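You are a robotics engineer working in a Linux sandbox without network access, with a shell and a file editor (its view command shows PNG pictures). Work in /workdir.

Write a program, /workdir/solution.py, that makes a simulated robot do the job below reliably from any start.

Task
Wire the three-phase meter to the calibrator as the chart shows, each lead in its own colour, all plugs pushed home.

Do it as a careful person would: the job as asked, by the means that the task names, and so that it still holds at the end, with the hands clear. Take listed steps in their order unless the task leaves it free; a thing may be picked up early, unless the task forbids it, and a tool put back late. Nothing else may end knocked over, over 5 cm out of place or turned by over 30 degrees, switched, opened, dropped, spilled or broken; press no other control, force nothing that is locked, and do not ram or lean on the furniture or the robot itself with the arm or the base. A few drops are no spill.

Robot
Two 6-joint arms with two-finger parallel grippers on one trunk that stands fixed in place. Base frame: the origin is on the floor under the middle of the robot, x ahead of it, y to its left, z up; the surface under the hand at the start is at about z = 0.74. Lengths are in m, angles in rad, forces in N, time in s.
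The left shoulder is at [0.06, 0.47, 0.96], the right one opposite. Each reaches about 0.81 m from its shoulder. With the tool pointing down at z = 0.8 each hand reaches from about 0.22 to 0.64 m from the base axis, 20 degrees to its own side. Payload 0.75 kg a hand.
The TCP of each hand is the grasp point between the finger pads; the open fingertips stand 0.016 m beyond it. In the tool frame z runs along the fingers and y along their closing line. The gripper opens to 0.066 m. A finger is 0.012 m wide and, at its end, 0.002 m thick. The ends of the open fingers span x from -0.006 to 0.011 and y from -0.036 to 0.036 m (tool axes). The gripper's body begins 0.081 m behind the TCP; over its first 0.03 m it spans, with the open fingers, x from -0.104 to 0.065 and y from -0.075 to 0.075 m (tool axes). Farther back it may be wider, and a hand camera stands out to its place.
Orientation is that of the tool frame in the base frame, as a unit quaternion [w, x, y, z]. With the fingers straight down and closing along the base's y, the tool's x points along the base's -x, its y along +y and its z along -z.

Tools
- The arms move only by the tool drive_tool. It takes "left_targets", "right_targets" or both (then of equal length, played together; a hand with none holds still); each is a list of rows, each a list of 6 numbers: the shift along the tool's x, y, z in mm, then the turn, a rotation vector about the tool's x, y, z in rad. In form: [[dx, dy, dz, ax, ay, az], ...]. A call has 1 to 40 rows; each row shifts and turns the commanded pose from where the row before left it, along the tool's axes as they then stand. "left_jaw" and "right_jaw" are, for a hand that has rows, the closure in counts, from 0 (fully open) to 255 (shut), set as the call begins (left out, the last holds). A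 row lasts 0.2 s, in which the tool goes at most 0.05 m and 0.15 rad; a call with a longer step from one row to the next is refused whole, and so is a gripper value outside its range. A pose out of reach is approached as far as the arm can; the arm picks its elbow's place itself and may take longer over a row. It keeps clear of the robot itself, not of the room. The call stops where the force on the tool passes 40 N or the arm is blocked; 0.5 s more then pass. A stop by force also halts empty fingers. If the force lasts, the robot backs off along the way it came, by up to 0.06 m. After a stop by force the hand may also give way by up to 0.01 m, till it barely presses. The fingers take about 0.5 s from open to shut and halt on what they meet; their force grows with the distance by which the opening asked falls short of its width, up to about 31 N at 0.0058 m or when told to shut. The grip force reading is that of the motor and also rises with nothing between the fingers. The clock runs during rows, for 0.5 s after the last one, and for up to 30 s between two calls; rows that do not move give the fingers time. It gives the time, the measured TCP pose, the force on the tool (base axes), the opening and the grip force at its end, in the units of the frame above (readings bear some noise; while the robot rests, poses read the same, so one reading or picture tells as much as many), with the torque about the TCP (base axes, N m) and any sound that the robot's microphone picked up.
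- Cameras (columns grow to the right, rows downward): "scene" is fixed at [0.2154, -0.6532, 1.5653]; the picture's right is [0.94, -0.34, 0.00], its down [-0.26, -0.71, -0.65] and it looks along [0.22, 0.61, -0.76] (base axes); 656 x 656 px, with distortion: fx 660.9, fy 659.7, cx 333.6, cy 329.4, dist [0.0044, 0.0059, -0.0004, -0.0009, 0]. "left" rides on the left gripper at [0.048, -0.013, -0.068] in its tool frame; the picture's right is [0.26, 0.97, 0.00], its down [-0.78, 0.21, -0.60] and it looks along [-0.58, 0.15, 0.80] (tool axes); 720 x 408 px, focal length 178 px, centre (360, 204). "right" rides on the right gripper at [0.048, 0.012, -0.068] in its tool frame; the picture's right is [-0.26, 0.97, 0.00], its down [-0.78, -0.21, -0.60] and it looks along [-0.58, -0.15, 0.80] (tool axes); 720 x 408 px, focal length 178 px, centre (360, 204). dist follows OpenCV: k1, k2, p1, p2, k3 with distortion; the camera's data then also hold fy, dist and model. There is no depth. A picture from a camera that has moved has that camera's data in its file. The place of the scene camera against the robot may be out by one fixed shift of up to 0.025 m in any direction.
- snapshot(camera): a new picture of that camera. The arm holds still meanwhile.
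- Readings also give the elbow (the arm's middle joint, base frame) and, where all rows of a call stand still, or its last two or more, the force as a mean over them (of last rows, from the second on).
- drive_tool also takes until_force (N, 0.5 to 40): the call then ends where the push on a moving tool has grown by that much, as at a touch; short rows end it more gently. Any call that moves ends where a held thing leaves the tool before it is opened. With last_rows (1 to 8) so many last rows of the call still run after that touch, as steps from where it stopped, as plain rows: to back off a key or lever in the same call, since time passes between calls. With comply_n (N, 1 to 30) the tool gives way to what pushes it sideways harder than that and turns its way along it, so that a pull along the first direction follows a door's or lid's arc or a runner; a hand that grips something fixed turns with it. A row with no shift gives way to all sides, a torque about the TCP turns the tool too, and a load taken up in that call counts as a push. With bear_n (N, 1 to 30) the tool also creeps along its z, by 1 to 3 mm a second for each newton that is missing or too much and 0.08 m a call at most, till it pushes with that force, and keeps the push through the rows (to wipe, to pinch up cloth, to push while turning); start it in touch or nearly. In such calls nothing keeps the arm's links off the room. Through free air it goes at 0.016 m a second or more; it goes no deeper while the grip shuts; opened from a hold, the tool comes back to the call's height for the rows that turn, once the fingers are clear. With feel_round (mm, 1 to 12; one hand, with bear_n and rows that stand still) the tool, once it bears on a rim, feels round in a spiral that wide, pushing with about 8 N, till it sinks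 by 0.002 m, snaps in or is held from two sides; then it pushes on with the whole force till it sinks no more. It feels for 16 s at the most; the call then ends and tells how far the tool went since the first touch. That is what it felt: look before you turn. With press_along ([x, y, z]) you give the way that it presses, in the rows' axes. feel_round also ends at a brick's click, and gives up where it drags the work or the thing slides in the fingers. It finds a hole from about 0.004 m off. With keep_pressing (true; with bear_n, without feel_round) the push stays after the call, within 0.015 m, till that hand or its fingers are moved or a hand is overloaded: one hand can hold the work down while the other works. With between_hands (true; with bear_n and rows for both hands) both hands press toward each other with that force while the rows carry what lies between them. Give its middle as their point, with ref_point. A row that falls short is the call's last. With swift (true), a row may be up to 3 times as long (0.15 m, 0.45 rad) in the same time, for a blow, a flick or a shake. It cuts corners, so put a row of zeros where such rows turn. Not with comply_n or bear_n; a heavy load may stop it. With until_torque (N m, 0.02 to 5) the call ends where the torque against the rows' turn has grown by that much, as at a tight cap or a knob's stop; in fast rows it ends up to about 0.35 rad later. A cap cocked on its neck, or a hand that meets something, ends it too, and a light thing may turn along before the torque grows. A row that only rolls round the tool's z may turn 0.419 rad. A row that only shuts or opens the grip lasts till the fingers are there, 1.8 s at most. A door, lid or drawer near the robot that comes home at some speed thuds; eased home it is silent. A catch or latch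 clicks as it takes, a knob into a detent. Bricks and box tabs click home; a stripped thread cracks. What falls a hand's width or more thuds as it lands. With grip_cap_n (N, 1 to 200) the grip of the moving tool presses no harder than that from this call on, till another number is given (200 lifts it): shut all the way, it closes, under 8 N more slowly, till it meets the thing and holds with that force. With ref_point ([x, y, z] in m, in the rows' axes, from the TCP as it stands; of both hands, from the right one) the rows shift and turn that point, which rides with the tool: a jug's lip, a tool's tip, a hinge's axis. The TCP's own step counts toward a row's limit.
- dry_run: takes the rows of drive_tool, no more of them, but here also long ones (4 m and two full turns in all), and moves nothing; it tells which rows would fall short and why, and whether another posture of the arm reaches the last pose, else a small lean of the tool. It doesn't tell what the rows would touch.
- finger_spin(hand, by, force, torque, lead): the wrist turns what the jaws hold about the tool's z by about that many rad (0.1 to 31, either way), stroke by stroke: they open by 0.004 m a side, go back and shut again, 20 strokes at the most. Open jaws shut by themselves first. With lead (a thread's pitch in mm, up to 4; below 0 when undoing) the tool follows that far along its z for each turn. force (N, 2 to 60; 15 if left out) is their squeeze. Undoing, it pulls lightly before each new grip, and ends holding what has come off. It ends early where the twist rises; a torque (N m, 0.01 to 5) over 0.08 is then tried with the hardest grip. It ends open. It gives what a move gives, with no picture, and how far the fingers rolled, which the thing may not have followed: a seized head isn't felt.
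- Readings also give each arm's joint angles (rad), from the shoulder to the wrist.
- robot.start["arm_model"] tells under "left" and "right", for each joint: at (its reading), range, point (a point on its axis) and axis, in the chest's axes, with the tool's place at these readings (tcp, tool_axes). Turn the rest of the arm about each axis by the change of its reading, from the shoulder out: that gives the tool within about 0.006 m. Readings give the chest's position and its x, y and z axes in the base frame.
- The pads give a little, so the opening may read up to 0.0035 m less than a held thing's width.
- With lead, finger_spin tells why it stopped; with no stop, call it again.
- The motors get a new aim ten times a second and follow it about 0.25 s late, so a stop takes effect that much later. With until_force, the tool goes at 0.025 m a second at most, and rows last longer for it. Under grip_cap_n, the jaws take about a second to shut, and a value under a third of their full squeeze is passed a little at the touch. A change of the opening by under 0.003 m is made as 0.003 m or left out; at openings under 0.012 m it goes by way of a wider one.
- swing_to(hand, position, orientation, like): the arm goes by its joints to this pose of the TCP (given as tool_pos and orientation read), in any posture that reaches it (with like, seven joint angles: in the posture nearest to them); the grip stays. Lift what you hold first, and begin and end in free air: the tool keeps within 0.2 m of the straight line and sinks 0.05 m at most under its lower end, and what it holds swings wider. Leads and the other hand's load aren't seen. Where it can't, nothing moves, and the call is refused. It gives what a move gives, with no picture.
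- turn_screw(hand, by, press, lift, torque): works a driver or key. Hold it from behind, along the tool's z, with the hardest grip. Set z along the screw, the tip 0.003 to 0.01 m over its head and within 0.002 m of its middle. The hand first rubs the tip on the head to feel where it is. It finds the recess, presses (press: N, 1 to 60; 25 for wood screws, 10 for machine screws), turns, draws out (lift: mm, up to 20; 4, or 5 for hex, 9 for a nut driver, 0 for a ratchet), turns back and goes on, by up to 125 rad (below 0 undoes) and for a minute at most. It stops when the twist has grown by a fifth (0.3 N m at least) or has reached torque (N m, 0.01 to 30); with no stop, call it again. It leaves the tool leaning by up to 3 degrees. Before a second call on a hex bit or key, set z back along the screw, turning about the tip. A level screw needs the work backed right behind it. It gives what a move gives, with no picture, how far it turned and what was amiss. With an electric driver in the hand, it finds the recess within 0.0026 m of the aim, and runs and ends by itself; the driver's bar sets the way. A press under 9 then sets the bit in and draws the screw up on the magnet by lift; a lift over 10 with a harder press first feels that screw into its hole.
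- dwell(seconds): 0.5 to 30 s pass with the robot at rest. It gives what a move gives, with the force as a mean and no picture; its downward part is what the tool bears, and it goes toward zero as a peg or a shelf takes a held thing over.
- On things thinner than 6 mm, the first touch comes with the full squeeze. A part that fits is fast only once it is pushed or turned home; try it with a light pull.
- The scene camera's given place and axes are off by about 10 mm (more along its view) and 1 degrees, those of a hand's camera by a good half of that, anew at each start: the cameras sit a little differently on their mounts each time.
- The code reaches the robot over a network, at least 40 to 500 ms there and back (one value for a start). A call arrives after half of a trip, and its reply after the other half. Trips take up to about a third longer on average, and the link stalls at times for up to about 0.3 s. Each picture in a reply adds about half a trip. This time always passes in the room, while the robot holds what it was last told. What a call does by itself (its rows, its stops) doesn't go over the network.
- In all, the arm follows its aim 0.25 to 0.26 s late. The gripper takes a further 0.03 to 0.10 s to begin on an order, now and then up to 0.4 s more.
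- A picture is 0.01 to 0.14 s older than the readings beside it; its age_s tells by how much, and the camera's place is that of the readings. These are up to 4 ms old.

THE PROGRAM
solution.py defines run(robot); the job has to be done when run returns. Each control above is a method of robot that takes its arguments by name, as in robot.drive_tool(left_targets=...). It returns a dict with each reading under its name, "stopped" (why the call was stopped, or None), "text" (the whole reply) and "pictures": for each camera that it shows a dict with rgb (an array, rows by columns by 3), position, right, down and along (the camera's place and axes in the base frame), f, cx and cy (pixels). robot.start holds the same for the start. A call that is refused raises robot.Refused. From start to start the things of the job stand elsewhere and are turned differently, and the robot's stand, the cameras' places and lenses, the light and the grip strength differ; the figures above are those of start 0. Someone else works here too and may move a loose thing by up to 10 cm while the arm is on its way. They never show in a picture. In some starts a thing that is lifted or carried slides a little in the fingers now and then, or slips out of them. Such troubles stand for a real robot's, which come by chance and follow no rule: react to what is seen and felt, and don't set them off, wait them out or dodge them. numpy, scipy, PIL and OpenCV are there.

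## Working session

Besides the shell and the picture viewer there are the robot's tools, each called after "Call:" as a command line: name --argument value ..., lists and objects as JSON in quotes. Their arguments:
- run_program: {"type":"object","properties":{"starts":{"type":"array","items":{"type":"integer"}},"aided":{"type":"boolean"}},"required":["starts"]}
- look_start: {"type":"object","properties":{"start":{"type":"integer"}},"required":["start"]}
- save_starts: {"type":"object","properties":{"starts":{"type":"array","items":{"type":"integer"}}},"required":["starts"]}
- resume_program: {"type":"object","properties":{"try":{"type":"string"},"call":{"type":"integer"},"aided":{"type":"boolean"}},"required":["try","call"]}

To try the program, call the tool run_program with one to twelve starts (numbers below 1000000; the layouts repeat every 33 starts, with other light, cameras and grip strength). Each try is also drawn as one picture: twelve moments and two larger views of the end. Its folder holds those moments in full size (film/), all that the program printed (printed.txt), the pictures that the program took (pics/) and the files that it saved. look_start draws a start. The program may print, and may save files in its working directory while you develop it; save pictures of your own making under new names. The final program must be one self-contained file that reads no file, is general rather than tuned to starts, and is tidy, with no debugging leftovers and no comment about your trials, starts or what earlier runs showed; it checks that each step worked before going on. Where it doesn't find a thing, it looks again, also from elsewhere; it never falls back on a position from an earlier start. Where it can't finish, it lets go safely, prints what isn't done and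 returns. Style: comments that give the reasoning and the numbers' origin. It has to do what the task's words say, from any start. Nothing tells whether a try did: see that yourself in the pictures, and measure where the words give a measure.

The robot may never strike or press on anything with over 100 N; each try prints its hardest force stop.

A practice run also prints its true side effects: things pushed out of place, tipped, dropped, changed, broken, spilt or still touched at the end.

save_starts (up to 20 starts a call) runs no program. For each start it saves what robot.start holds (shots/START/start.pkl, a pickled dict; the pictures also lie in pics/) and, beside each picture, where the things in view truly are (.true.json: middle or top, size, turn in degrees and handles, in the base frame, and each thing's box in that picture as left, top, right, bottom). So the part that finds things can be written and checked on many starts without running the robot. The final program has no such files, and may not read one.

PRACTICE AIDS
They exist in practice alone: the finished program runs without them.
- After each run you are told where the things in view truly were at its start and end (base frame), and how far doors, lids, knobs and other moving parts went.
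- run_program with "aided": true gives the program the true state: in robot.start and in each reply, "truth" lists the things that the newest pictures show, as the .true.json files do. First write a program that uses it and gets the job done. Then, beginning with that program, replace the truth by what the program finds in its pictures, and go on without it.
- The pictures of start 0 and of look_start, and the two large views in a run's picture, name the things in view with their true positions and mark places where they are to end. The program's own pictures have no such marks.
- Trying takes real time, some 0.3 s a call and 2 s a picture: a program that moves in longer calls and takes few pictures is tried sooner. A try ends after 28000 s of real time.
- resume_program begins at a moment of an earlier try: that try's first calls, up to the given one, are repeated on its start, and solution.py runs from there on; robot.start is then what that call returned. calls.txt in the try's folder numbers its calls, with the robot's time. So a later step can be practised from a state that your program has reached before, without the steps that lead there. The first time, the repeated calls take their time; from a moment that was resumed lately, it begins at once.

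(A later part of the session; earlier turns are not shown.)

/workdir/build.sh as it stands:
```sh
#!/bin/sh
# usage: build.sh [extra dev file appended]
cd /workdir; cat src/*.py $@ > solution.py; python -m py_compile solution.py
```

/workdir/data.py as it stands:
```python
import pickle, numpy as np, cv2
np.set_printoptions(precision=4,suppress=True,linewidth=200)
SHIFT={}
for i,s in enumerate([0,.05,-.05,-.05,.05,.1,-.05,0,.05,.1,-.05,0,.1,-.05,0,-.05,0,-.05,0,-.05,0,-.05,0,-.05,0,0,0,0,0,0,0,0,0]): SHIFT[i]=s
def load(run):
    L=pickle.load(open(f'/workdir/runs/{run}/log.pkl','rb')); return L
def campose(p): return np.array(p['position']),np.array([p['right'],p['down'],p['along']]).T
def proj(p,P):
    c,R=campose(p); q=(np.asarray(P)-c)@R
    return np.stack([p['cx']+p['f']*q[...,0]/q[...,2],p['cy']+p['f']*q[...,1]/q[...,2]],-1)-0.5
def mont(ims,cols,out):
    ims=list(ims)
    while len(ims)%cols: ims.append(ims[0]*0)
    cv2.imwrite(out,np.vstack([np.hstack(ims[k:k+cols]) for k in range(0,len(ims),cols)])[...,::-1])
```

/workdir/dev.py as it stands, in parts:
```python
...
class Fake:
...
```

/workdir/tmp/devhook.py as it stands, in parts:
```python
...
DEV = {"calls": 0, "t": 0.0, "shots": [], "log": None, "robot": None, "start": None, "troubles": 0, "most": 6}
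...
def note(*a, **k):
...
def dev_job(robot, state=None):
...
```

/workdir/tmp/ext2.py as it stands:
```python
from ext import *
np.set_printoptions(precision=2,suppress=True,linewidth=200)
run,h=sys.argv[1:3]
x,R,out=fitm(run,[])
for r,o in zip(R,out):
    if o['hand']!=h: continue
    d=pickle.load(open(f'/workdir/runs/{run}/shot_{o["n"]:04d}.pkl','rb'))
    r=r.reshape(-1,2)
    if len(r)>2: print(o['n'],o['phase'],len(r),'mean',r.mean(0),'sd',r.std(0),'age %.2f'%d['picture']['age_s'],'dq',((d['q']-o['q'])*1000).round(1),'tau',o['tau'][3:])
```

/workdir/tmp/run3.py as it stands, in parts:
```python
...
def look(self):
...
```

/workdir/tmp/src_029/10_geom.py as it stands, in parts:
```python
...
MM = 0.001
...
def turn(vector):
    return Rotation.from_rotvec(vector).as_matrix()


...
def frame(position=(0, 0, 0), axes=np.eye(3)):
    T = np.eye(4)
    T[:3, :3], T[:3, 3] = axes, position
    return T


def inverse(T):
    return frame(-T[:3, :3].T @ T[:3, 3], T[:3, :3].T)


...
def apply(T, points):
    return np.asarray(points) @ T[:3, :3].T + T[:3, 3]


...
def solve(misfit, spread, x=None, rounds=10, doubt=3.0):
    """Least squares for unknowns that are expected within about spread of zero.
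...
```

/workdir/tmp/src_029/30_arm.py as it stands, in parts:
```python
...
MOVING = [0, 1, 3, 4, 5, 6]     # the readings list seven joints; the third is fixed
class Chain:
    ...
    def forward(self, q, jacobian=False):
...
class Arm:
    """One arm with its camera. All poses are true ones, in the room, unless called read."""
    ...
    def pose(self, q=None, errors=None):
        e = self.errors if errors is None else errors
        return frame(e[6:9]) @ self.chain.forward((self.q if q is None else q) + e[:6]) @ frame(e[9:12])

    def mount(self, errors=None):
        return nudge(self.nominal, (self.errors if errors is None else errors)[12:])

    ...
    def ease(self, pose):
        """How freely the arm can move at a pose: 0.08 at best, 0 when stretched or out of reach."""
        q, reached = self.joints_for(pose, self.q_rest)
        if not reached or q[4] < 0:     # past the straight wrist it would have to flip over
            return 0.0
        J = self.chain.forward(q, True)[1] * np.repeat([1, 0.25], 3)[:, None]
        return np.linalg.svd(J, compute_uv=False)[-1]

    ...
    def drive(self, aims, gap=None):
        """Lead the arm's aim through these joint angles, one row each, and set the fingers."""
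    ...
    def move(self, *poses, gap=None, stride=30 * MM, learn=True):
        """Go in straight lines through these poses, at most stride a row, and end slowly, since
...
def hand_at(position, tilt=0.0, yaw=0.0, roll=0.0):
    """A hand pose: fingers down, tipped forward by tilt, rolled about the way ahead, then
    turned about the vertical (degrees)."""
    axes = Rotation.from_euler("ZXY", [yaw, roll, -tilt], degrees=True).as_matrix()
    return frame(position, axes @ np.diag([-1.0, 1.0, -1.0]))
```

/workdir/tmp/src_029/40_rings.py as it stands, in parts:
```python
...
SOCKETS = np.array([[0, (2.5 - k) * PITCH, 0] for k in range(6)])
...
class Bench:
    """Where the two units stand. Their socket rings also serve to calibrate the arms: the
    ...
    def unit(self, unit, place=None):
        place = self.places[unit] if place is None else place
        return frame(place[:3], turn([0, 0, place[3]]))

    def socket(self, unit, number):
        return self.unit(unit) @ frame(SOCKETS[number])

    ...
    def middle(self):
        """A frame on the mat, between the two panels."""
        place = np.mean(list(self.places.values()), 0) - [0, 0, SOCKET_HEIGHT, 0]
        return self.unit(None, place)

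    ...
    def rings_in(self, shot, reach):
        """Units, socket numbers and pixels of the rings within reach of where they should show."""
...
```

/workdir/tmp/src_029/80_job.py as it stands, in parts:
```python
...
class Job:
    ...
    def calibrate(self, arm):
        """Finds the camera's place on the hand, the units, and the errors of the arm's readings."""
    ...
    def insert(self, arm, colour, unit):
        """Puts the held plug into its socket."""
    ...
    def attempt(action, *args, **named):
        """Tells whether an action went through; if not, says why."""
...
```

```bash
cd /workdir; python - <<'E'
import pickle
s=pickle.load(open('runs/030_start15/start.pkl','rb'))
print(s['text'][:3000])
print({k:v for k,v in s.items() if k not in('pictures','text','truth')})
print({k:v for k,v in s['pictures']['left'].items() if k!='rgb'})
E
```

```text
time_s: 0.0
left_tool_pos: [0.3411, 0.0896, 0.9935]
left_orientation: [-0.007, 0.003, 1.0, 0.009]
left_wrist_force: [0.1, 0.3, 0.0]
left_wrist_torque: [-0.01, -0.03, 0.01]
left_grip_width: 0.0659
left_gripper_force: 0.1
left_joint angles: [0.934, 0.426, 0.0, 1.197, 0.002, 1.541, 0.927]
left_elbow: [0.166, 0.327, 1.2091]
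right_tool_pos: [0.2975, -0.1922, 1.0838]
right_orientation: [-0.007, -0.001, 1.0, -0.007]
right_wrist_force: [0.3, 0.0, 0.6]
right_wrist_torque: [-0.01, 0.0, -0.02]
right_grip_width: 0.0659
right_gripper_force: 0.0
right_joint angles: [0.864, 0.037, 0.0, 1.447, 0.002, 1.677, 0.86]
right_elbow: [0.106, -0.416, 1.2579]
chest position: [0.0001, 0.0001, 0.9598]
chest axes: [[1.0, 0.0, 0.0], [0.0, 1.0, 0.0], [0.0, 0.0, 1.0]]
head pan, tilt: [-0.262, 0.953]
{'stopped': None, 'time_s': 0.0, 'left_tool_pos': [0.3411, 0.0896, 0.9935], 'left_orientation': [-0.007, 0.003, 1.0, 0.009], 'left_wrist_force': [0.1, 0.3, 0.0], 'left_wrist_torque': [-0.01, -0.03, 0.01], 'left_grip_width': 0.0659, 'left_gripper_force': 0.1, 'left_joint angles': [0.934, 0.426, 0.0, 1.197, 0.002, 1.541, 0.927], 'left_elbow': [0.166, 0.327, 1.2091], 'right_tool_pos': [0.2975, -0.1922, 1.0838], 'right_orientation': [-0.007, -0.001, 1.0, -0.007], 'right_wrist_force': [0.3, 0.0, 0.6], 'right_wrist_torque': [-0.01, 0.0, -0.02], 'right_grip_width': 0.0659, 'right_gripper_force': 0.0, 'right_joint angles': [0.864, 0.037, 0.0, 1.447, 0.002, 1.677, 0.86], 'right_elbow': [0.106, -0.416, 1.2579], 'chest position': [0.0001, 0.0001, 0.9598], 'chest axes': [[1.0, 0.0, 0.0], [0.0, 1.0, 0.0], [0.0, 0.0, 1.0]], 'head pan, tilt': [-0.262, 0.953], 'arm_model': {'left': {'at': [0.9341, 0.42499, 0.0, 1.19764, 0.00157, 1.54147, 0.92747], 'range': [[-3.05433, 3.05433], [-1.81514, 1.22173], [0.0, 0.0], [0.03491, 3.10669], [-3.05433, 3.05433], [-1.8326, 2.19911], [-3.05433, 3.05433]], 'point': [[0.06, 0.47, -0.0481], [0.06, 0.47, 0.0], [0.06, 0.47, 0.0], [0.1658, 0.3269, 0.2488], [0.2846, 0.1663, 0.2384], [0.3439, 0.086, 0.2332], [0.3424, 0.0878, 0.1285]], 'axis': [[0.0, 0.0, -1.0], [0.804, 0.5946, 0.0], [0.0, 0.0, 0.0], [0.804, 0.5946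, 0.0], [-0.5938, 0.8029, 0.0519], [0.804, 0.5947, -0.0015], [0.0146, -0.0172, 0.9997]], 'slides': [False, False, False, False, False, False, False], 'tcp': [0.3411, 0.0895, 0.0335], 'tool_axes': [[-0.9999, 0.0056, 0.0139], [0.0058, 0.9998, 0.0171], [-0.0138, 0.0172, -0.9998]]}, 'right': {'at': [0.86324, 0.03683, 0.0, 1.44705, 0.00157, 1.67779, 0.86027], 'range': [[-3.05433, 3.05433], [-1.81514, 1.22173], [0.0, 0.0], [0.03491, 3.10669], [-3.05433, 3.05433], [-1.8326, 2.19911], [-3.05433, 3.05433]], 'point': [[0.06, -0.47, -0.048], [0.06, -0.47, 0.0], [0.06, -0.47, 0.0], [0.1059, -0.4164, 0.2976], [0.2354, -0.265, 0.315], [0.3001, -0.1893, 0.3236], [0.2986, -0.1908, 0.2189]], 'axis': [[0.0, 0.0, 1.0], [-0.7599, 0.65, 0.0], [0.0, 0.0, 0.0], [-0.7599, 0.65, 0.0], [0.6476, 0.7571, 0.0868], [-0.76, 0.6499, 0.0016], [-0.0142, -0.0142, -0.9998]], 'slides': [False, False, False, False, False, False, False], 'tcp': [0.2974, -0.1921, 0.1239], 'tool_axes': [[-0.9999, -0.0022, 0.0135], [-0.0024, 0.9999, -0.0142], [-0.0134, -0.0142, -0.9998]]}}}
{'position': array([0.2937, 0.076 , 1.0618]), 'right': array([-0.2488,  0.9683,  0.0214]), 'down': array([0.7862, 0.189 , 0.5885]), 'along': array([ 0.5658,  0.1632, -0.8083]), 'f': 178.1, 'cx': 360.0, 'cy': 204.0, 'age_s': 0.114}
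```

```bash
cd /workdir/tmp; export OMP_NUM_THREADS=1; sed -i 's/,.tau.,o\[.tau.\]\[3:\])/,"q",o["q"],"tau",o["tau"][3:])/; s/,.dq.,((d\[.q.\]-o\[.q.\])\*1000).round(1)//' ext2.py; (timeout 500 python ext2.py 030_start15 right > e1.txt &  timeout 500 python ext2.py 030_start15 left > e2.txt; wait); cat e1.txt e2.txt; grep calibrated ../runs/030_start15/note.txt
```

```text
030_start15 base           lc 0.16/0.51 lw 0.11/0.39 rc 0.18/0.55 rw 0.17/0.55
3 0 3 mean [-0.52  0.21] sd [0.03 0.03] age 0.12 q [0.8  0.56 1.38 0.   1.22 0.8 ] tau [-0.   -0.01 -0.  ]
7 0 10 mean [-0.25  0.08] sd [0.12 0.1 ] age 0.09 q [ 1.16  0.69  1.44 -1.06  0.93  1.79] tau [ 0.58 -0.17 -0.  ]
9 0 11 mean [-0.07 -0.04] sd [0.08 0.09] age 0.11 q [ 0.89  0.27  1.89 -0.87  0.33  1.11] tau [ 0.2   0.32 -0.  ]
11 0 7 mean [ 0.88 -0.31] sd [0.08 0.12] age 0.12 q [ 1.06  1.13  0.48 -0.49  1.6   1.62] tau [ 0.46 -0.05 -0.  ]
13 0 6 mean [0.33 0.11] sd [0.07 0.04] age 0.09 q [ 0.84  0.6   1.58 -0.12  0.4   1.1 ] tau [0.04 0.51 0.  ]
15 0 7 mean [-0.27 -0.45] sd [0.06 0.05] age 0.11 q [ 0.92  0.75  1.27 -0.56  1.23  1.13] tau [ 0.44 -0.15 -0.  ]
17 0 3 mean [-0.61  0.17] sd [0.04 0.12] age 0.11 q [ 0.77  0.9   0.88 -0.03  1.34  0.82] tau [ 0.02  0.02 -0.  ]
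19 0 8 mean [0.44 0.26] sd [0.16 0.09] age 0.10 q [ 0.63  0.46  1.87  0.22  0.25 -0.18] tau [-0.04  0.5  -0.  ]
21 0 6 mean [ 0.3 -0.3] sd [0.24 0.23] age 0.09 q [0.89 0.63 1.57 0.01 0.47 0.07] tau [-0.    0.45 -0.  ]
23 0 6 mean [ 0.02 -0.02] sd [0.12 0.03] age 0.11 q [ 0.92  0.83  1.11 -0.37  1.01  1.14] tau [ 0.28  0.15 -0.  ]
25 0 5 mean [0.02 0.11] sd [0.01 0.08] age 0.09 q [ 0.62  0.36  1.98 -0.25  0.42  0.55] tau [ 0.07  0.34 -0.  ]
73 0 3 mean [-0.08 -0.19] sd [0.05 0.05] age 0.10 q [ 0.93  0.83  1.16 -0.41  0.68  1.35] tau [0.22 0.39 0.  ]
76 0 3 mean [-0.22 -0.55] sd [0.06 0.13] age 0.12 q [ 0.12  0.59  1.66  0.33  0.68 -0.03] tau [-0.16  0.17  0.  ]
96 0 3 mean [0.32 0.13] sd [0.07 0.12] age 0.09 q [ 0.91  0.84  1.23 -0.18  0.54  1.2 ] tau [0.08 0.49 0.  ]
118 1 6 mean [0.01 0.07] sd [0.19 0.16] age 0.09 q [ 0.58  0.44  1.82 -0.34  0.63  0.9 ] tau [ 0.15  0.21 -0.  ]
130 1 3 mean [-0.52  0.24] sd [0.11 0.03] age 0.10 q [ 0.63  0.38  1.98 -0.45  0.56  1.07] tau [ 0.16  0.16 -0.  ]
136 1 3 mean [-0.56 -0.22] sd [0.12 0.07] age 0.10 q [ 0.55  0.54  1.79 -0.39  0.56  0.94] tau [ 0.14  0.21 -0.  ]
140 1 4 mean [ 0.36 -0.04] sd [0.09 0.06] age 0.10 q [ 0.6   0.45  1.9  -0.44  0.55  1.03] tau [ 0.16  0.18 -0.  ]
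146 1 3 mean [ 0.18 -0.31] sd [0.16 0.09] age 0.09 q [ 0.55  0.54  1.79 -0.39  0.55  0.94] tau [ 0.14  0.2  -0.  ]
155 2 6 mean [0.09 0.51] sd [0.15 0.15] age 0.09 q [ 0.57  0.45  1.81 -0.36  0.63  0.93] tau [ 0.16  0.21 -0.  ]
188 2 6 mean [-0.02 -0.06] sd [0.06 0.09] age 0.11 q [0.83 0.6  1.28 0.02 1.31 0.9 ] tau [-0.02 -0.05  0.  ]
190 2 5 mean [0.18 0.38] sd [0.04 0.06] age 0.10 q [0.75 0.46 1.53 0.03 1.2  0.81] tau [-0.02 -0.04  0.  ]
224 3 5 mean [-0.19  0.33] sd [0.06 0.1 ] age 0.11 q [0.83 0.6  1.28 0.03 1.3  0.9 ] tau [-0.03 -0.04  0.  ]
226 3 5 mean [-0.1   0.25] sd [0.07 0.03] age 0.10 q [0.74 0.43 1.57 0.03 1.18 0.79] tau [-0.03 -0.03  0.  ]
228 3 5 mean [-0.14 -0.15] sd [0.25 0.1 ] age 0.09 q [ 0.43  0.37  1.95 -0.29  0.53  0.74] tau [ 0.1   0.25 -0.  ]
231 3 3 mean [-0.2  -0.04] sd [0.05 0.05] age 0.11 q [ 0.96  0.65  1.57 -0.46  0.86  1.53] tau [ 0.27  0.01 -0.  ]
240 3 3 mean [-1.23 -0.57] sd [0.08 0.07] age 0.10 q [ 0.54  0.33  2.1  -0.66  0.52  1.16] tau [ 0.19  0.07 -0.  ]
246 3 3 mean [ 0.4  -0.12] sd [0.13 0.03] age 0.09 q [ 0.47  0.49  1.9  -0.62  0.52  1.04] tau [ 0.19  0.11 -0.  ]
256 4 5 mean [0.08 0.06] sd [0.13 0.03] age 0.09 q [ 0.43  0.38  1.93 -0.29  0.55  0.73] tau [ 0.11  0.25 -0.  ]
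326 5 5 mean [-0.1  -0.09] sd [0.05 0.06] age 0.12 q [ 0.69  0.55  1.62 -0.35  0.75  0.98] tau [ 0.19  0.18 -0.  ]
344 5 3 mean [ 1.03 -0.23] sd [0.57 0.2 ] age 0.10 q [ 0.67  0.64  1.6  -0.39  0.67  1.03] tau [ 0.18  0.18 -0.  ]
354 5 3 mean [-0.45  0.14] sd [0.06 0.07] age 0.10 q [ 0.68  0.63  1.61 -0.41  0.67  1.04] tau [ 0.19  0.17 -0.  ]
030_start15 base           lc 0.16/0.51 lw 0.11/0.39 rc 0.18/0.55 rw 0.17/0.55
32 0 8 mean [ 0.18 -0.26] sd [0.05 0.22] age 0.10 q [ 1.16  0.69  1.43 -1.06  0.94  1.8 ] tau [ 0.59 -0.17  0.  ]
34 0 4 mean [0.01 0.04] sd [0.02 0.05] age 0.08 q [ 0.92  0.26  1.88 -0.84  0.32  1.05] tau [0.2  0.35 0.  ]
36 0 6 mean [-0.04  0.37] sd [0.12 0.36] age 0.10 q [ 1.11  1.09  0.54 -0.55  1.51  1.62] tau [ 0.51 -0.01  0.  ]
38 0 6 mean [-0.27 -0.64] sd [0.21 0.21] age 0.10 q [ 0.88  0.58  1.64 -0.24  0.29  1.12] tau [0.05 0.56 0.  ]
44 0 5 mean [-0.19  0.17] sd [0.03 0.03] age 0.09 q [ 0.95  0.61  1.6  -0.11  0.38  0.11] tau [0.03 0.51 0.  ]
46 0 3 mean [-0.11  0.06] sd [0.1  0.06] age 0.10 q [ 0.96  0.82  1.15 -0.46  0.92  1.13] tau [0.32 0.19 0.  ]
162 2 5 mean [-0.05  0.18] sd [0.04 0.03] age 0.11 q [ 1.04  0.82  0.88 -0.04  1.41  1.02] tau [0.04 0.03 0.  ]
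164 2 3 mean [-0.03 -0.04] sd [0.05 0.03] age 0.10 q [ 0.9   0.93  0.69 -0.04  1.5   0.88] tau [0.04 0.03 0.  ]
193 2 7 mean [ 0.26 -0.15] sd [0.27 0.12] age 0.09 q [ 1.02  0.92  1.02 -0.47  0.69  1.34] tau [0.26 0.41 0.  ]
206 2 4 mean [-0.07 -0.13] sd [0.19 0.02] age 0.11 q [ 1.04  0.83  1.19 -0.42  0.55  1.4 ] tau [0.18 0.47 0.  ]
212 2 3 mean [ 0.05 -0.18] sd [0.21 0.06] age 0.11 q [ 0.96  0.99  0.97 -0.29  0.57  1.22] tau [0.14 0.53 0.  ]
221 3 6 mean [0.41 0.26] sd [0.29 0.21] age 0.08 q [ 1.01  0.92  1.02 -0.47  0.68  1.34] tau [0.26 0.42 0.  ]
263 4 4 mean [-0.07 -0.02] sd [0.08 0.03] age 0.09 q [ 1.03  0.83  0.85 -0.05  1.42  1.01] tau [0.05 0.03 0.  ]
265 4 3 mean [-0.16  0.09] sd [0.06 0.01] age 0.09 q [ 0.9   0.92  0.7  -0.04  1.5   0.89] tau [0.04 0.03 0.  ]
288 4 4 mean [ 0.1  -0.07] sd [0.08 0.04] age 0.10 q [ 1.09  0.8   0.92 -0.04  1.39  1.07] tau [0.04 0.03 0.  ]
290 4 3 mean [-0.05 -0.09] sd [0.08 0.01] age 0.11 q [ 1.03  0.6   1.28 -0.04  1.22  1.02] tau [0.03 0.04 0.  ]
321 5 3 mean [-0.03  0.02] sd [0.07 0.07] age 0.10 q [ 1.09  0.82  0.89 -0.04  1.4   1.07] tau [0.04 0.03 0.  ]
25 37s calibrated right 71 [0.11 0.35] [  0.73   9.44  -3.07 -33.46 -41.59 -31.87   0.02   0.08   0.03  -0.12  -0.77   0.26  -3.34  -2.54  -4.39  -4.21   9.09 -15.65]
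48 75s calibrated left 32 [0.14 0.37] [-19.56 -19.61  13.77  34.72  38.07  -0.31   3.04   1.38  -2.92   1.17   0.17   2.49  -0.69   2.59  11.39  -4.56  13.92   2.49]
```

```bash
cd /workdir; cat tmp/run3.py; cat > tmp/run4.py <<'E'


def run(robot):
    job = dev_job(robot)
    log = []
    last = {}
    take = Arm.take

    def take2(self, reply):
        last[self.name] = {k: v for k, v in reply.items() if k.startswith(self.name)}
        take(self, reply)
    Arm.take = take2
    try:
        arm = job.arms[1]
        job.calibrate(arm)
        bench, side = job.bench, arm.side

        def record(tag):
            shot = arm.look()
            log.append(dict(tag=tag, n=DEV["calls"], q=shot.joints, q_aim=arm.q_aim, lead=arm.lead.copy(), reply=last[arm.name],
                            rings=bench.rings_in(shot, 3 * MM), f=shot.f, middle=shot.middle))
            pickle.dump((log, arm.errors, bench.places), open("probe.pkl", "wb"))
        P = hand_at((bench.middle[0, 3] - 0.085, side * 0.05, bench.mat + 0.10), 25, 0, 0)
        arm.move(P)
        q0 = arm.q_aim.copy()
        for j in range(6):
            for s in (1, -1):
                d = np.zeros(6)
                d[j] = s * (0.04 if j < 3 else 0.1)
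                arm.drive([q0 + d * k for k in (0.5, 1, 1, 0.6, 0.3, 0.1, 0, 0)])
                record(("hyst", j, s))
        rng = np.random.default_rng(0)
        n = 0
        while n < 45:
            back, y, z, tilt, yaw, roll = rng.uniform([0.065, 0.0, 0.08, 0, -45, -25], [0.12, 0.2, 0.14, 45, 30, 25])
            hand = hand_at((bench.middle[0, 3] - back, side * y, bench.mat + z), tilt, side * yaw, side * roll)
            if arm.ease(hand) > 0.03:
                if job.attempt(arm.move, hand):
                    record(("rand", n))
                n += 1
    except Exception:
        note(traceback.format_exc())
        print(traceback.format_exc()[-200:])
E
./build.sh tmp/devhook.py tmp/run4.py
```

```text
_look = Arm.look


def look(self):
    qs = [self.q]
    for _ in range(6):
        self.take(self.robot.dwell(seconds=0.5))
        qs.append(self.q)
    shot = _look(self)
    qs.append(shot.joints)
    p = np.array([self.pose(q)[:3, 3] for q in qs])
    note("creep", np.abs(np.diff(qs, axis=0)).max(1) * 1000, np.linalg.norm(np.diff(p, axis=0), axis=1) * 1000)
    return shot


Arm.look = look


def run(robot):
    job = dev_job(robot)
    job.prepare()
    for c in COLOURS:
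        job.find(c, 2)
    note("mat", job.bench.mat)
```

Call:
run_program --starts '[15,331,34]' --aided true

```text
start 15: the program ran to its end; ended at 187 s after 140 calls; force stops 0; side effects: none; picture: runs/032_start15/film.png
truly, at the start (base frame, m): red lead middle [0.434, 0.191, 0.751]; red plug middle [0.559, 0.205, 0.754], turned -90.0 degrees; red plug middle [0.559, 0.177, 0.754], turned -90.0 degrees; yellow lead middle [0.434, -0.375, 0.751]; yellow plug middle [0.559, -0.361, 0.754], turned -90.0 degrees; yellow plug middle [0.559, -0.389, 0.754], turned -90.0 degrees; blue lead middle [0.434, 0.247, 0.751]; blue plug middle [0.559, 0.261, 0.754], turned -90.0 degrees; blue plug middle [0.559, 0.233, 0.754], turned -90.0 degrees; black lead middle [0.434, -0.487, 0.751]; black plug middle [0.559, -0.473, 0.754], turned -90.0 degrees; black plug middle [0.559, -0.501, 0.754], turned -90.0 degrees; green lead middle [0.434, 0.135, 0.751]; green plug middle [0.559, 0.149, 0.754], turned -90.0 degrees; green plug middle [0.559, 0.121, 0.754], turned -90.0 degrees; white lead middle [0.434, -0.431, 0.751]
truly, at the end (base frame, m): red lead middle [0.434, 0.191, 0.751]; red plug middle [0.559, 0.205, 0.754], turned -90.0 degrees; red plug middle [0.559, 0.177, 0.754], turned -90.0 degrees; yellow lead middle [0.434, -0.375, 0.751]; yellow plug middle [0.559, -0.361, 0.754], turned -90.0 degrees; yellow plug middle [0.559, -0.389, 0.754], turned -90.0 degrees; blue lead middle [0.434, 0.247, 0.751]; blue plug middle [0.559, 0.261, 0.754], turned -90.0 degrees; blue plug middle [0.559, 0.233, 0.754], turned -90.0 degrees; black lead middle [0.434, -0.487, 0.751]; black plug middle [0.559, -0.473, 0.754], turned -90.0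 degrees; black plug middle [0.559, -0.501, 0.754], turned -90.0 degrees; green lead middle [0.434, 0.135, 0.751]; green plug middle [0.559, 0.149, 0.754], turned -90.0 degrees; green plug middle [0.559, 0.121, 0.754], turned -90.0 degrees; white lead middle [0.434, -0.431, 0.751]

start 331: the program ran to its end; ended at 193 s after 138 calls; force stops 0; side effects: none; picture: runs/032_start331/film.png
truly, at the start (base frame, m): red lead middle [0.434, 0.291, 0.751]; red plug middle [0.559, 0.305, 0.754], turned -90.0 degrees; red plug middle [0.559, 0.277, 0.754], turned -90.0 degrees; yellow lead middle [0.434, -0.275, 0.751]; yellow plug middle [0.559, -0.261, 0.754], turned -90.0 degrees; yellow plug middle [0.559, -0.289, 0.754], turned -90.0 degrees; blue lead middle [0.434, 0.347, 0.751]; blue plug middle [0.559, 0.361, 0.754], turned -90.0 degrees; blue plug middle [0.559, 0.333, 0.754], turned -90.0 degrees; black lead middle [0.434, -0.387, 0.751]; black plug middle [0.559, -0.373, 0.754], turned -90.0 degrees; black plug middle [0.559, -0.401, 0.754], turned -90.0 degrees; green lead middle [0.434, 0.235, 0.751]; green plug middle [0.559, 0.249, 0.754], turned -90.0 degrees; green plug middle [0.559, 0.221, 0.754], turned -90.0 degrees; white lead middle [0.434, -0.331, 0.751]
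truly, at the end (base frame, m): red lead middle [0.434, 0.291, 0.751]; red plug middle [0.559, 0.305, 0.754], turned -90.0 degrees; red plug middle [0.559, 0.277, 0.754], turned -90.0 degrees; yellow lead middle [0.434, -0.275, 0.751]; yellow plug middle [0.559, -0.261, 0.754], turned -90.0 degrees; yellow plug middle [0.559, -0.289, 0.754], turned -90.0 degrees; blue lead middle [0.434, 0.347, 0.751]; blue plug middle [0.559, 0.361, 0.754], turned -90.0 degrees; blue plug middle [0.559, 0.333, 0.754], turned -90.0 degrees; black lead middle [0.434, -0.387, 0.751]; black plug middle [0.559, -0.373, 0.754], turned -90.0 degrees; black plug middle [0.559, -0.401, 0.754], turned -90.0 degrees; green lead middle [0.434, 0.235, 0.751]; green plug middle [0.559, 0.249, 0.754], turned -90.0 degrees; green plug middle [0.559, 0.221, 0.754], turned -90.0 degrees; white lead middle [0.434, -0.331, 0.751]

start 34: the program ran to its end; ended at 182 s after 138 calls; force stops 0; side effects: none; picture: runs/032_start34/film.png
truly, at the start (base frame, m): red lead middle [0.434, 0.291, 0.751]; red plug middle [0.559, 0.305, 0.754], turned -90.0 degrees; red plug middle [0.559, 0.277, 0.754], turned -90.0 degrees; yellow lead middle [0.434, -0.275, 0.751]; yellow plug middle [0.559, -0.261, 0.754], turned -90.0 degrees; yellow plug middle [0.559, -0.289, 0.754], turned -90.0 degrees; blue lead middle [0.434, 0.347, 0.751]; blue plug middle [0.559, 0.361, 0.754], turned -90.0 degrees; blue plug middle [0.559, 0.333, 0.754], turned -90.0 degrees; black lead middle [0.434, -0.387, 0.751]; black plug middle [0.559, -0.373, 0.754], turned -90.0 degrees; black plug middle [0.559, -0.401, 0.754], turned -90.0 degrees; green lead middle [0.434, 0.235, 0.751]; green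 plug middle [0.559, 0.249, 0.754], turned -90.0 degrees; green plug middle [0.559, 0.221, 0.754], turned -90.0 degrees; white lead middle [0.434, -0.331, 0.751]
truly, at the end (base frame, m): red lead middle [0.434, 0.291, 0.751]; red plug middle [0.559, 0.305, 0.754], turned -90.0 degrees; red plug middle [0.559, 0.277, 0.754], turned -90.0 degrees; yellow lead middle [0.434, -0.275, 0.751]; yellow plug middle [0.559, -0.261, 0.754], turned -90.0 degrees; yellow plug middle [0.559, -0.289, 0.754], turned -90.0 degrees; blue lead middle [0.434, 0.347, 0.751]; blue plug middle [0.559, 0.361, 0.754], turned -90.0 degrees; blue plug middle [0.559, 0.333, 0.754], turned -90.0 degrees; black lead middle [0.434, -0.387, 0.751]; black plug middle [0.559, -0.373, 0.754], turned -90.0 degrees; black plug middle [0.559, -0.401, 0.754], turned -90.0 degrees; green lead middle [0.434, 0.235, 0.751]; green plug middle [0.559, 0.249, 0.754], turned -90.0 degrees; green plug middle [0.559, 0.221, 0.754], turned -90.0 degrees; white lead middle [0.434, -0.331, 0.751]
```

```bash
cd /workdir/tmp; cat > hy.py <<'E'
import sys
sys.path.insert(0,'/workdir')
from dev import *
np.set_printoptions(precision=2,suppress=True,linewidth=220)
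for run in sys.argv[1:]:
    log,e,places=pickle.load(open(f'/workdir/runs/{run}/probe.pkl','rb'))
    st=pickle.load(open(f'/workdir/runs/{run}/start.pkl','rb')); a=Arm(Fake(st),'right'); a.errors=e
    B=Bench(); B.places=places
    print(run,e*1000, list(log[0]['reply']))
    for o in log[:12]:
        u,num,uv=o['rings']; pts=np.array([B.socket(i,j)[:3,3] for i,j in zip(u,num)])
        p=apply(inverse(a.pose(o['q'])@a.mount()),pts); r=o['middle']+o['f']*p[:,:2]/p[:,2:]-uv
        print(o['tag'][1:],len(r),r.mean(0),r.std(0),'q-aim',((o['q']-o['q_aim'])*1000).round(1),'q-q0',((o['q']-log[0]['q'])*1000).round(1), 'read',((np.array(o['reply']['right_joint angles'])[MOVING]-o['q'])*1000).round(1))
E
python hy.py 032_start15 032_start331 032_start34
```

```text
032_start15 [  1.03  10.4   -5.01 -36.18 -42.15 -30.71  -0.12   0.07   0.04  -0.53  -0.67   0.04  -3.15  -2.35  -4.14  -0.77   7.13 -15.98] ['right_tool_pos', 'right_orientation', 'right_wrist_force', 'right_wrist_torque', 'right_grip_width', 'right_gripper_force', 'right_joint angles', 'right_elbow', "right joints allow a turn about the tool's z of"]
(0, 1) 6 [-0.02  0.11] [0.04 0.04] q-aim [ 5.   3.9 -8.3  1.6  4.1 -5.8] q-q0 [0. 0. 0. 0. 0. 0.] read [-0.2 -0.   1.3 -0.2 -0.6  1.5]
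(0, -1) 6 [0.05 0.  ] [0.17 0.09] q-aim [ -8.4   6.1 -11.8   0.2   7.2  -4.1] q-q0 [-13.4   2.2  -3.5  -1.4   3.1   1.7] read [ 1.1 -1.2  1.8 -0.9 -0.7  1.8]
(1, 1) 5 [0.3  0.09] [0.21 0.12] q-aim [ -6.3  30.5 -10.8   2.5  11.3  -6.7] q-q0 [-11.2  26.6  -2.5   0.9   7.1  -1. ] read [-0.  -0.6  0.7 -1.2 -0.7  0.4]
(1, -1) 8 [-0.02 -0.08] [0.11 0.08] q-aim [ -5.3  -2.3 -11.2   3.    7.6  -5.4] q-q0 [-10.3  -6.2  -2.8   1.4   3.5   0.3] read [ 1.  -0.8  3.1 -1.6 -1.1  1.1]
(2, 1) 6 [0.12 0.09] [0.12 0.05] q-aim [-5.   0.5  4.5  3.4  3.2 -4.9] q-q0 [-10.   -3.4  12.8   1.8  -1.    0.8] read [ 0.7 -0.6  1.4 -0.  -1.6  0.6]
(2, -1) 6 [0.08 0.15] [0.1  0.05] q-aim [ -4.8   1.5 -11.2   3.6   4.1  -3.7] q-q0 [-9.8 -2.3 -2.9  2.   0.   2.1] read [ 0.5 -1.7  3.2 -0.2 -0.6  1.4]
(3, 1) 6 [0.01 0.  ] [0.04 0.05] q-aim [ -4.3   1.7 -10.8   2.2   7.8  -4.5] q-q0 [-9.2 -2.1 -2.5  0.6  3.7  1.3] read [-0.   0.1  2.7 -0.9 -1.3  0.2]
(3, -1) 6 [-0.01  0.  ] [0.1  0.07] q-aim [ -4.5   8.4 -20.3   0.1  20.  -10.4] q-q0 [ -9.5   4.6 -11.9  -1.5  15.9  -4.7] read [ 0.2 -1.6  3.2 -0.7 -2.5  1.2]
(4, 1) 6 [ 0.03 -0.  ] [0.14 0.07] q-aim [ -4.4   8.1 -13.7   4.2   9.9  -6.4] q-q0 [-9.4  4.3 -5.4  2.6  5.7 -0.6] read [ 0.1 -1.3  1.7 -0.9 -1.3  2.1]
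(4, -1) 6 [-0.11  0.18] [0.12 0.06] q-aim [ -3.9   9.1 -13.5   0.9   6.   -3.9] q-q0 [-8.9  5.2 -5.2 -0.7  1.8  1.9] read [-0.4 -2.2  3.5 -1.5 -1.4  1.6]
(5, 1) 6 [-0.07  0.16] [0.08 0.07] q-aim [ -3.8   8.9 -12.6   4.9  11.2  -0.3] q-q0 [-8.8  5.  -4.3  3.3  7.   5.5] read [ 1.5 -2.   2.6 -0.5 -0.6  1. ]
(5, -1) 6 [-0.08  0.22] [0.03 0.05] q-aim [ -3.4   9.  -13.1   2.8  11.8 -10.8] q-q0 [-8.3  5.2 -4.7  1.2  7.7 -5. ] read [ 1.1 -2.2  3.  -1.4 -1.3  1.5]
032_start331 [  3.04 -11.47   0.39  50.56  68.85  -7.39   0.05   0.44  -0.13  -0.62  -0.64   1.45   1.9   -1.99   0.15  -0.6    1.14  -2.27] ['right_tool_pos', 'right_orientation', 'right_wrist_force', 'right_wrist_torque', 'right_grip_width', 'right_gripper_force', 'right_joint angles', 'right_elbow', "right joints allow a turn about the tool's z of"]
(0, 1) 7 [0.02 0.52] [0.17 0.2 ] q-aim [ 4.5 -3.2  1.5  2.9  4.5 -1.4] q-q0 [0. 0. 0. 0. 0. 0.] read [-0.2 -1.8  1.5  0.1 -1.1  2.2]
(0, -1) 7 [-0.33  0.55] [0.27 0.18] q-aim [-2.9 -2.2 -0.  -4.4  2.   6. ] q-q0 [-7.4  0.9 -1.5 -7.3 -2.5  7.4] read [ 0.2 -1.7  3.   0.5 -0.6  1.8]
(1, 1) 6 [-0.32  0.06] [0.33 0.12] q-aim [-3.  22.7 -0.4  0.7  3.7 -1.1] q-q0 [-7.5 25.9 -1.8 -2.2 -0.8  0.3] read [ 0.3 -1.7  3.3  0.4 -0.3  1.9]
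(1, -1) 7 [-0.48  0.33] [0.26 0.16] q-aim [-2.5 -7.4 -2.2  2.   1.1  0. ] q-q0 [-7.  -4.2 -3.6 -0.9 -3.4  1.5] read [-0.2 -3.6  3.1 -0.9 -1.7  2.8]
(2, 1) 7 [0.23 0.11] [0.06 0.12] q-aim [-3.  -1.9  0.4  3.1  6.6 -2.9] q-q0 [-7.5  1.2 -1.   0.1  2.1 -1.5] read [ 0.3 -2.   2.5  0.  -0.2  2.7]
(2, -1) 7 [0.09 0.45] [0.14 0.14] q-aim [ -2.6  -1.4 -15.4   4.4   6.5  -2.6] q-q0 [ -7.1   1.8 -16.8   1.5   1.9  -1.2] read [-0.1 -2.6  2.3 -1.4 -1.   2.4]
(3, 1) 7 [-0.34  0.58] [0.19 0.1 ] q-aim [-2.7  0.3 -8.7  0.3  3.3 -2. ] q-q0 [ -7.2   3.5 -10.2  -2.6  -1.2  -0.5] read [-0.1 -2.3  4.7 -2.2  0.1  2.8]
(3, -1) 7 [-0.17  0.35] [0.2  0.16] q-aim [-2.  -0.1 -3.8 -1.2  8.4  2.1] q-q0 [-6.5  3.1 -5.3 -4.1  3.8  3.5] read [ 1.3 -1.9  2.8 -0.8 -1.9  2.7]
(4, 1) 7 [-0.26  0.2 ] [0.17 0.14] q-aim [-1.9  0.4 -4.5  0.2  6.1  1.5] q-q0 [-6.4  3.5 -6.  -2.7  1.5  2.9] read [ 1.2 -2.3  3.5 -0.2 -0.6  3.3]
(4, -1) 7 [0.03 0.3 ] [0.08 0.12] q-aim [-2.   0.7 -3.7  2.   0.9  2.9] q-q0 [-6.5  3.8 -5.1 -0.9 -3.7  4.3] read [ 1.2 -2.6  2.6 -0.9 -1.5  4. ]
(5, 1) 7 [-0.25  0.16] [0.28 0.14] q-aim [-1.3  0.4 -3.9  0.8  4.8  7.1] q-q0 [-5.9  3.5 -5.4 -2.1  0.3  8.5] read [ 0.6 -2.3  2.9 -0.7 -1.4  2.8]
(5, -1) 7 [-0.3  0.4] [0.28 0.15] q-aim [-0.9  0.8 -3.1 -1.2 -1.2 -2.2] q-q0 [-5.5  3.9 -4.6 -4.1 -5.7 -0.7] read [ 0.2 -0.7  2.1 -0.7 -0.4  2. ]
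032_start34 [ 2.25 -9.65 -1.34 51.22 69.39 -7.36  0.07  0.36 -0.05  0.22 -0.49  0.97  2.12 -2.84  3.11 -1.56  3.55 10.44] ['right_tool_pos', 'right_orientation', 'right_wrist_force', 'right_wrist_torque', 'right_grip_width', 'right_gripper_force', 'right_joint angles', 'right_elbow', "right joints allow a turn about the tool's z of"]
(0, 1) 7 [0.41 0.31] [0.24 0.11] q-aim [ 6.5 -7.9  5.2 -0.4 -0.6 -1. ] q-q0 [0. 0. 0. 0. 0. 0.] read [ 1.1 -0.4  3.9 -1.8 -2.6  4.1]
(0, -1) 7 [0.17 0.28] [0.07 0.12] q-aim [-3.6 -6.3 -0.2  3.2  4.9 -2.1] q-q0 [-10.1   1.7  -5.5   3.6   5.5  -1.1] read [ 0.1 -1.1  2.4 -1.4 -3.1  3.2]
(1, 1) 7 [-0.01  0.14] [0.08 0.18] q-aim [-2.7 20.5 -0.9  3.8  7.9 -3.5] q-q0 [-9.2 28.4 -6.2  4.2  8.5 -2.5] read [-0.7 -0.9  3.1 -2.  -4.1  2.6]
(1, -1) 7 [0.11 0.29] [0.18 0.08] q-aim [-2.8 -6.1 -3.   1.8  7.  -0. ] q-q0 [-9.2  1.8 -8.2  2.3  7.7  1. ] read [-0.7 -1.2  4.1 -2.1 -3.2  3.1]
(2, 1) 7 [0.11 0.08] [0.1  0.06] q-aim [-2.2 -6.4  5.2  6.2  6.8 -3.8] q-q0 [-8.6  1.6 -0.1  6.6  7.4 -2.8] read [-1.3 -1.   4.  -1.4 -3.   0.9]
(2, -1) 7 [0.12 0.44] [0.12 0.12] q-aim [ -2.1  -4.8 -10.4   5.4   6.9  -2.1] q-q0 [ -8.6   3.1 -15.7   5.8   7.6  -1.2] read [ 0.7 -0.5  4.6 -1.6 -3.1  3.3]
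(3, 1) 7 [-0.1   0.49] [0.09 0.16] q-aim [-1.7 -4.7 -6.1  8.7  2.6 -2.2] q-q0 [ -8.1   3.2 -11.3   9.1   3.2  -1.2] read [ 0.2 -0.6  3.2 -1.9 -4.8  3.3]
(3, -1) 7 [0.12 0.34] [0.22 0.11] q-aim [-2.  -3.4 -6.7 -3.   3.3  0.2] q-q0 [ -8.4   4.5 -11.9  -2.6   3.9   1.2] read [ 0.5 -1.9  3.8 -2.3 -3.5  2.9]
(4, 1) 7 [0.35 0.34] [0.22 0.12] q-aim [-1.8 -3.6 -4.5  2.9  9.6 -1. ] q-q0 [-8.3  4.3 -9.8  3.3 10.2  0. ] read [ 0.3 -1.7  3.7 -1.2 -2.8  2.1]
(4, -1) 7 [-0.16  0.55] [0.08 0.17] q-aim [-0.9 -2.8 -5.6  3.1 -1.6 -2.4] q-q0 [ -7.4   5.1 -10.9   3.5  -0.9  -1.4] read [-0.6 -2.5  4.8 -1.4 -3.6  1.5]
(5, 1) 7 [0.13 0.43] [0.13 0.11] q-aim [-1.  -2.7 -4.8 -1.   5.1 10. ] q-q0 [ -7.5   5.2 -10.1  -0.6   5.8  11. ] read [-0.5 -0.6  4.  -1.2 -3.3  1.1]
(5, -1) 7 [-0.01  0.24] [0.12 0.12] q-aim [-1.  -2.3 -5.7  1.8  5.6 -2.1] q-q0 [ -7.4   5.6 -10.9   2.2   6.3  -1.1] read [-0.5 -1.1  4.8 -2.1 -3.8  3.2]
```

```bash
cd /workdir/tmp; cat > ext3.py <<'E'
import sys
sys.path.insert(0,'/workdir')
from dev import *
np.set_printoptions(precision=1,suppress=True,linewidth=220)
TERMS={'lens':[0.01,2,2,0.01,0.01],'sag':[0.003]*3+[0.02]*3,'sagx':[0.02]*6,'scale':[0.01]*6,'quad':[0.01]*6,'dir':[0.003]*6,'err':[0.3]*6,'wrench':[0.01]*6,
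 'pos':[0.003]*18,'ax':[0.01]*18,'tilt':[0.02]*2,'pitch':[0.01,0.002]}
def fitm(run,terms,per=False):
    log,e0,places=pickle.load(open(f'/workdir/runs/{run}/probe.pkl','rb'))
    st=pickle.load(open(f'/workdir/runs/{run}/start.pkl','rb')); a=Arm(Fake(st),'right')
    log=[o for o in log if o['rings'] and len(o['rings'][0])>=3]
    for o in log:
        T,J=a.chain.forward(o['q'],True)
        o['tau']=-9.81*(J[:3]+np.cross(J[3:].T,-0.10*T[:3,2]).T)[2]
        o['taux']=-9.81*(np.cross(J[3:].T,0.05*T[:3,0]).T)[2]
        o['w']=J.T@np.r_[o['reply']['right_wrist_force'],o['reply']['right_wrist_torque']]
    qm=np.mean([o['q'] for o in log],0)
    sp=np.concatenate([Arm.SPREAD*np.r_[[1]*9,[3]*3,[.15]*3,[1]*3]]+[TERMS[t] for t in terms]); n=len(sp)
    P0,A0=a.chain.points.copy(),a.chain.axes.copy()
    def res(x,per=False):
        R=[];P=x[n:].reshape(2,4); W={}; i=18
        for t in terms: W[t]=x[i:i+len(TERMS[t])]; i+=len(TERMS[t])
        S_=SOCKETS*(1+W['pitch'][0]) if 'pitch' in W else SOCKETS
        pts=np.array([apply(Bench.unit(None,u,places[u]+P[u])@frame(axes=turn([W['tilt'][u] if 'tilt' in W else 0,0,0])),S_) for u in (0,1)])
        e=e0+x[:18]; M=a.mount(e)
        a.chain.points=P0+W.get('pos',np.zeros(18)).reshape(6,3)
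        ax=A0+W.get('ax',np.zeros(18)).reshape(6,3); a.chain.axes=ax/np.linalg.norm(ax,axis=1)[:,None]; a.chain.skew=np.array([np.cross(np.eye(3),v) for v in a.chain.axes])
        for o in log:
            q=o['q'].copy(); f=o['f']; m=o['middle']; k1=0
            for t,w in W.items():
                if t=='lens': f=f*(1+w[0]+np.array([0,w[4]])); m=m+w[1:3]; k1=w[3]
                if t=='sag': q=q+w*o['tau']
                if t=='sagx': q=q+w*o['taux']
                if t=='scale': q=q+w*(o['q']-qm)
                if t=='quad': q=q+w*(o['q']-qm)**2
                if t=='dir': q=q+w*o['lead']
                if t=='err': q=q+w*(o['q']-o['q_aim'])
                if t=='wrench': q=q+w*o['w']
            C=a.pose(q,e)@M; u,num,uv=o['rings']; p=apply(inverse(C),pts[u,num]); xy=p[:,:2]/p[:,2:]
            R.append((m+f*xy*(1+k1*(xy**2).sum(1,keepdims=True))-uv).ravel())
        return R if per else np.concatenate(R)/0.15
    spread=np.r_[sp,[.01,.01,.01,.03]*2]
    x=solve(res,spread,rounds=5); R=res(x,True); r=np.abs(np.concatenate(R))
    print(f'{run} {"+".join(terms) or "base":14s} n {len(log)} med %.3f p90 %.3f'%(np.median(r),np.percentile(r,90)),x[18:n]*1000,flush=True)
    if per:
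        for r,o in zip(R,log): r=r.reshape(-1,2); print(o['tag'],len(r),(r.mean(0)*10),r.std(0)*10,o['q'].round(2)*10)
    return x,R,log
if __name__=='__main__':
    for run in sys.argv[1:]:
        for t in [[]]+[[t] for t in TERMS]: fitm(run,t)
E
export OMP_NUM_THREADS=1; (python ext3.py 032_start15 > e1.txt & python ext3.py 032_start331 032_start34 > e2.txt; wait); cat e1.txt e2.txt
```

```text
032_start15 base           n 57 med 0.119 p90 0.341 []
032_start15 lens           n 57 med 0.114 p90 0.330 [   1.7  298.5 -168.7    0.4   -1.8]
032_start15 sag            n 57 med 0.112 p90 0.301 [ 0.   0.4 -0.2  1.  -3.4 -0.2]
032_start15 sagx           n 57 med 0.106 p90 0.295 [ 0.   5.8 -7.4  4.2  5.8  1.5]
032_start15 scale          n 57 med 0.116 p90 0.305 [ 1.5  1.5 -0.  -2.7 -0.2 -0.9]
032_start15 quad           n 57 med 0.112 p90 0.307 [-2.8 -5.8  2.  -1.8  1.2 -1.4]
032_start15 dir            n 57 med 0.115 p90 0.324 [ 0.1 -0.1 -0.1 -0.2 -0.3  0.2]
032_start15 err            n 57 med 0.115 p90 0.325 [-15.9  -9.4 -10.3  23.6  -7.5  -7.6]
032_start15 wrench         n 57 med 0.111 p90 0.338 [-0.5 -0.1  0.   0.7  0.  -5. ]
032_start15 pos            n 57 med 0.103 p90 0.293 [-0.7  0.2  0.   0.1  0.1  0.6  0.7  0.8  0.5  0.7 -0.4 -1.3  0.2  0.3 -0.1  0.  -0.6  0. ]
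032_start15 ax             n 57 med 0.106 p90 0.301 [ 2.5  2.7 -0.   2.5  2.9 -3.2  0.9  1.1 -3.6  0.   0.1 -1.1 -0.8 -0.9 -1.1  0.5 -1.8  0. ]
032_start15 tilt           n 57 med 0.119 p90 0.340 [2.8 3.2]
032_start15 pitch          n 57 med 0.118 p90 0.344 [-1.  0.]
032_start331 base           n 53 med 0.161 p90 0.418 []
032_start331 lens           n 53 med 0.161 p90 0.417 [  -3.6  173.4 -304.7   -0.2   -0.3]
032_start331 sag            n 53 med 0.135 p90 0.361 [ 0.  -0.2 -0.4 -4.6 -5.6 -0.9]
032_start331 sagx           n 53 med 0.130 p90 0.323 [ 0.  -2.4  3.9  3.9  6.5  1.2]
032_start331 scale          n 53 med 0.120 p90 0.358 [-6.   0.9  3.1 -0.5  2.3 -0.9]
032_start331 quad           n 53 med 0.145 p90 0.382 [ -4.3 -15.7   5.   -1.7  -0.9  -0. ]
032_start331 dir            n 53 med 0.154 p90 0.402 [-0.1  0.1  0.1 -0.1 -0.1  0.2]
032_start331 err            n 53 med 0.146 p90 0.422 [ 15.7  -0.9 -10.5 -23.4  25.1  -8.1]
032_start331 wrench         n 53 med 0.158 p90 0.410 [-0.1 -0.1 -0.2  3.   0.4 -4.2]
032_start331 pos            n 53 med 0.112 p90 0.349 [ 1.  -0.4  0.  -1.1 -1.5 -0.3  0.1  0.1 -0.9  0.4 -0.3  0.1  0.3  0.4 -0.1 -0.2  0.8 -0. ]
032_start331 ax             n 53 med 0.116 p90 0.308 [-7.9 -7.6 -0.1 -2.8 -3.8  1.2 -0.6 -0.8  0.6 -0.4  0.3  0.3 -0.4 -0.5 -2.9 -2.4  0.2  0. ]
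032_start331 tilt           n 53 med 0.144 p90 0.404 [-6.6 -9.7]
032_start331 pitch          n 53 med 0.163 p90 0.439 [2.4 0. ]
032_start34 base           n 53 med 0.151 p90 0.464 []
032_start34 lens           n 53 med 0.141 p90 0.421 [  -6.8 -152.4 -655.3   -0.2    0.5]
032_start34 sag            n 53 med 0.139 p90 0.369 [ 0.   0.1 -0.6 -5.2 -6.4  1.7]
032_start34 sagx           n 53 med 0.109 p90 0.330 [ 0.  -0.1  2.   5.5  8.8 -1. ]
032_start34 scale          n 53 med 0.127 p90 0.359 [-5.2  1.5  2.8 -1.4  2.1 -0.4]
032_start34 quad           n 53 med 0.138 p90 0.437 [ -5.4 -12.8   3.3  -0.8   0.2  -0.1]
032_start34 dir            n 53 med 0.137 p90 0.438 [-0.1  0.   0.2  0.1  0.   0.2]
032_start34 err            n 53 med 0.142 p90 0.435 [ 22.1   4.8 -15.3 -40.2  10.5 -26.3]
032_start34 wrench         n 53 med 0.145 p90 0.433 [-0.3  0.2 -0.4  4.8  0.6  3.5]
032_start34 pos            n 53 med 0.115 p90 0.325 [ 0.3 -0.6  0.  -0.4 -0.6  0.4  0.3  0.5 -0.5  0.7 -0.5 -0.6  0.2  0.2 -0.5 -0.4  0.8 -0. ]
032_start34 ax             n 53 med 0.098 p90 0.274 [-2.9 -4.8 -0.  -3.7 -5.2  1.3 -1.2 -1.7  1.2  0.  -0.   2.1 -1.7 -2.4 -1.2 -1.5  0.7  0. ]
032_start34 tilt           n 53 med 0.140 p90 0.423 [-7.4 -9.4]
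032_start34 pitch          n 53 med 0.153 p90 0.450 [1.8 0. ]
```

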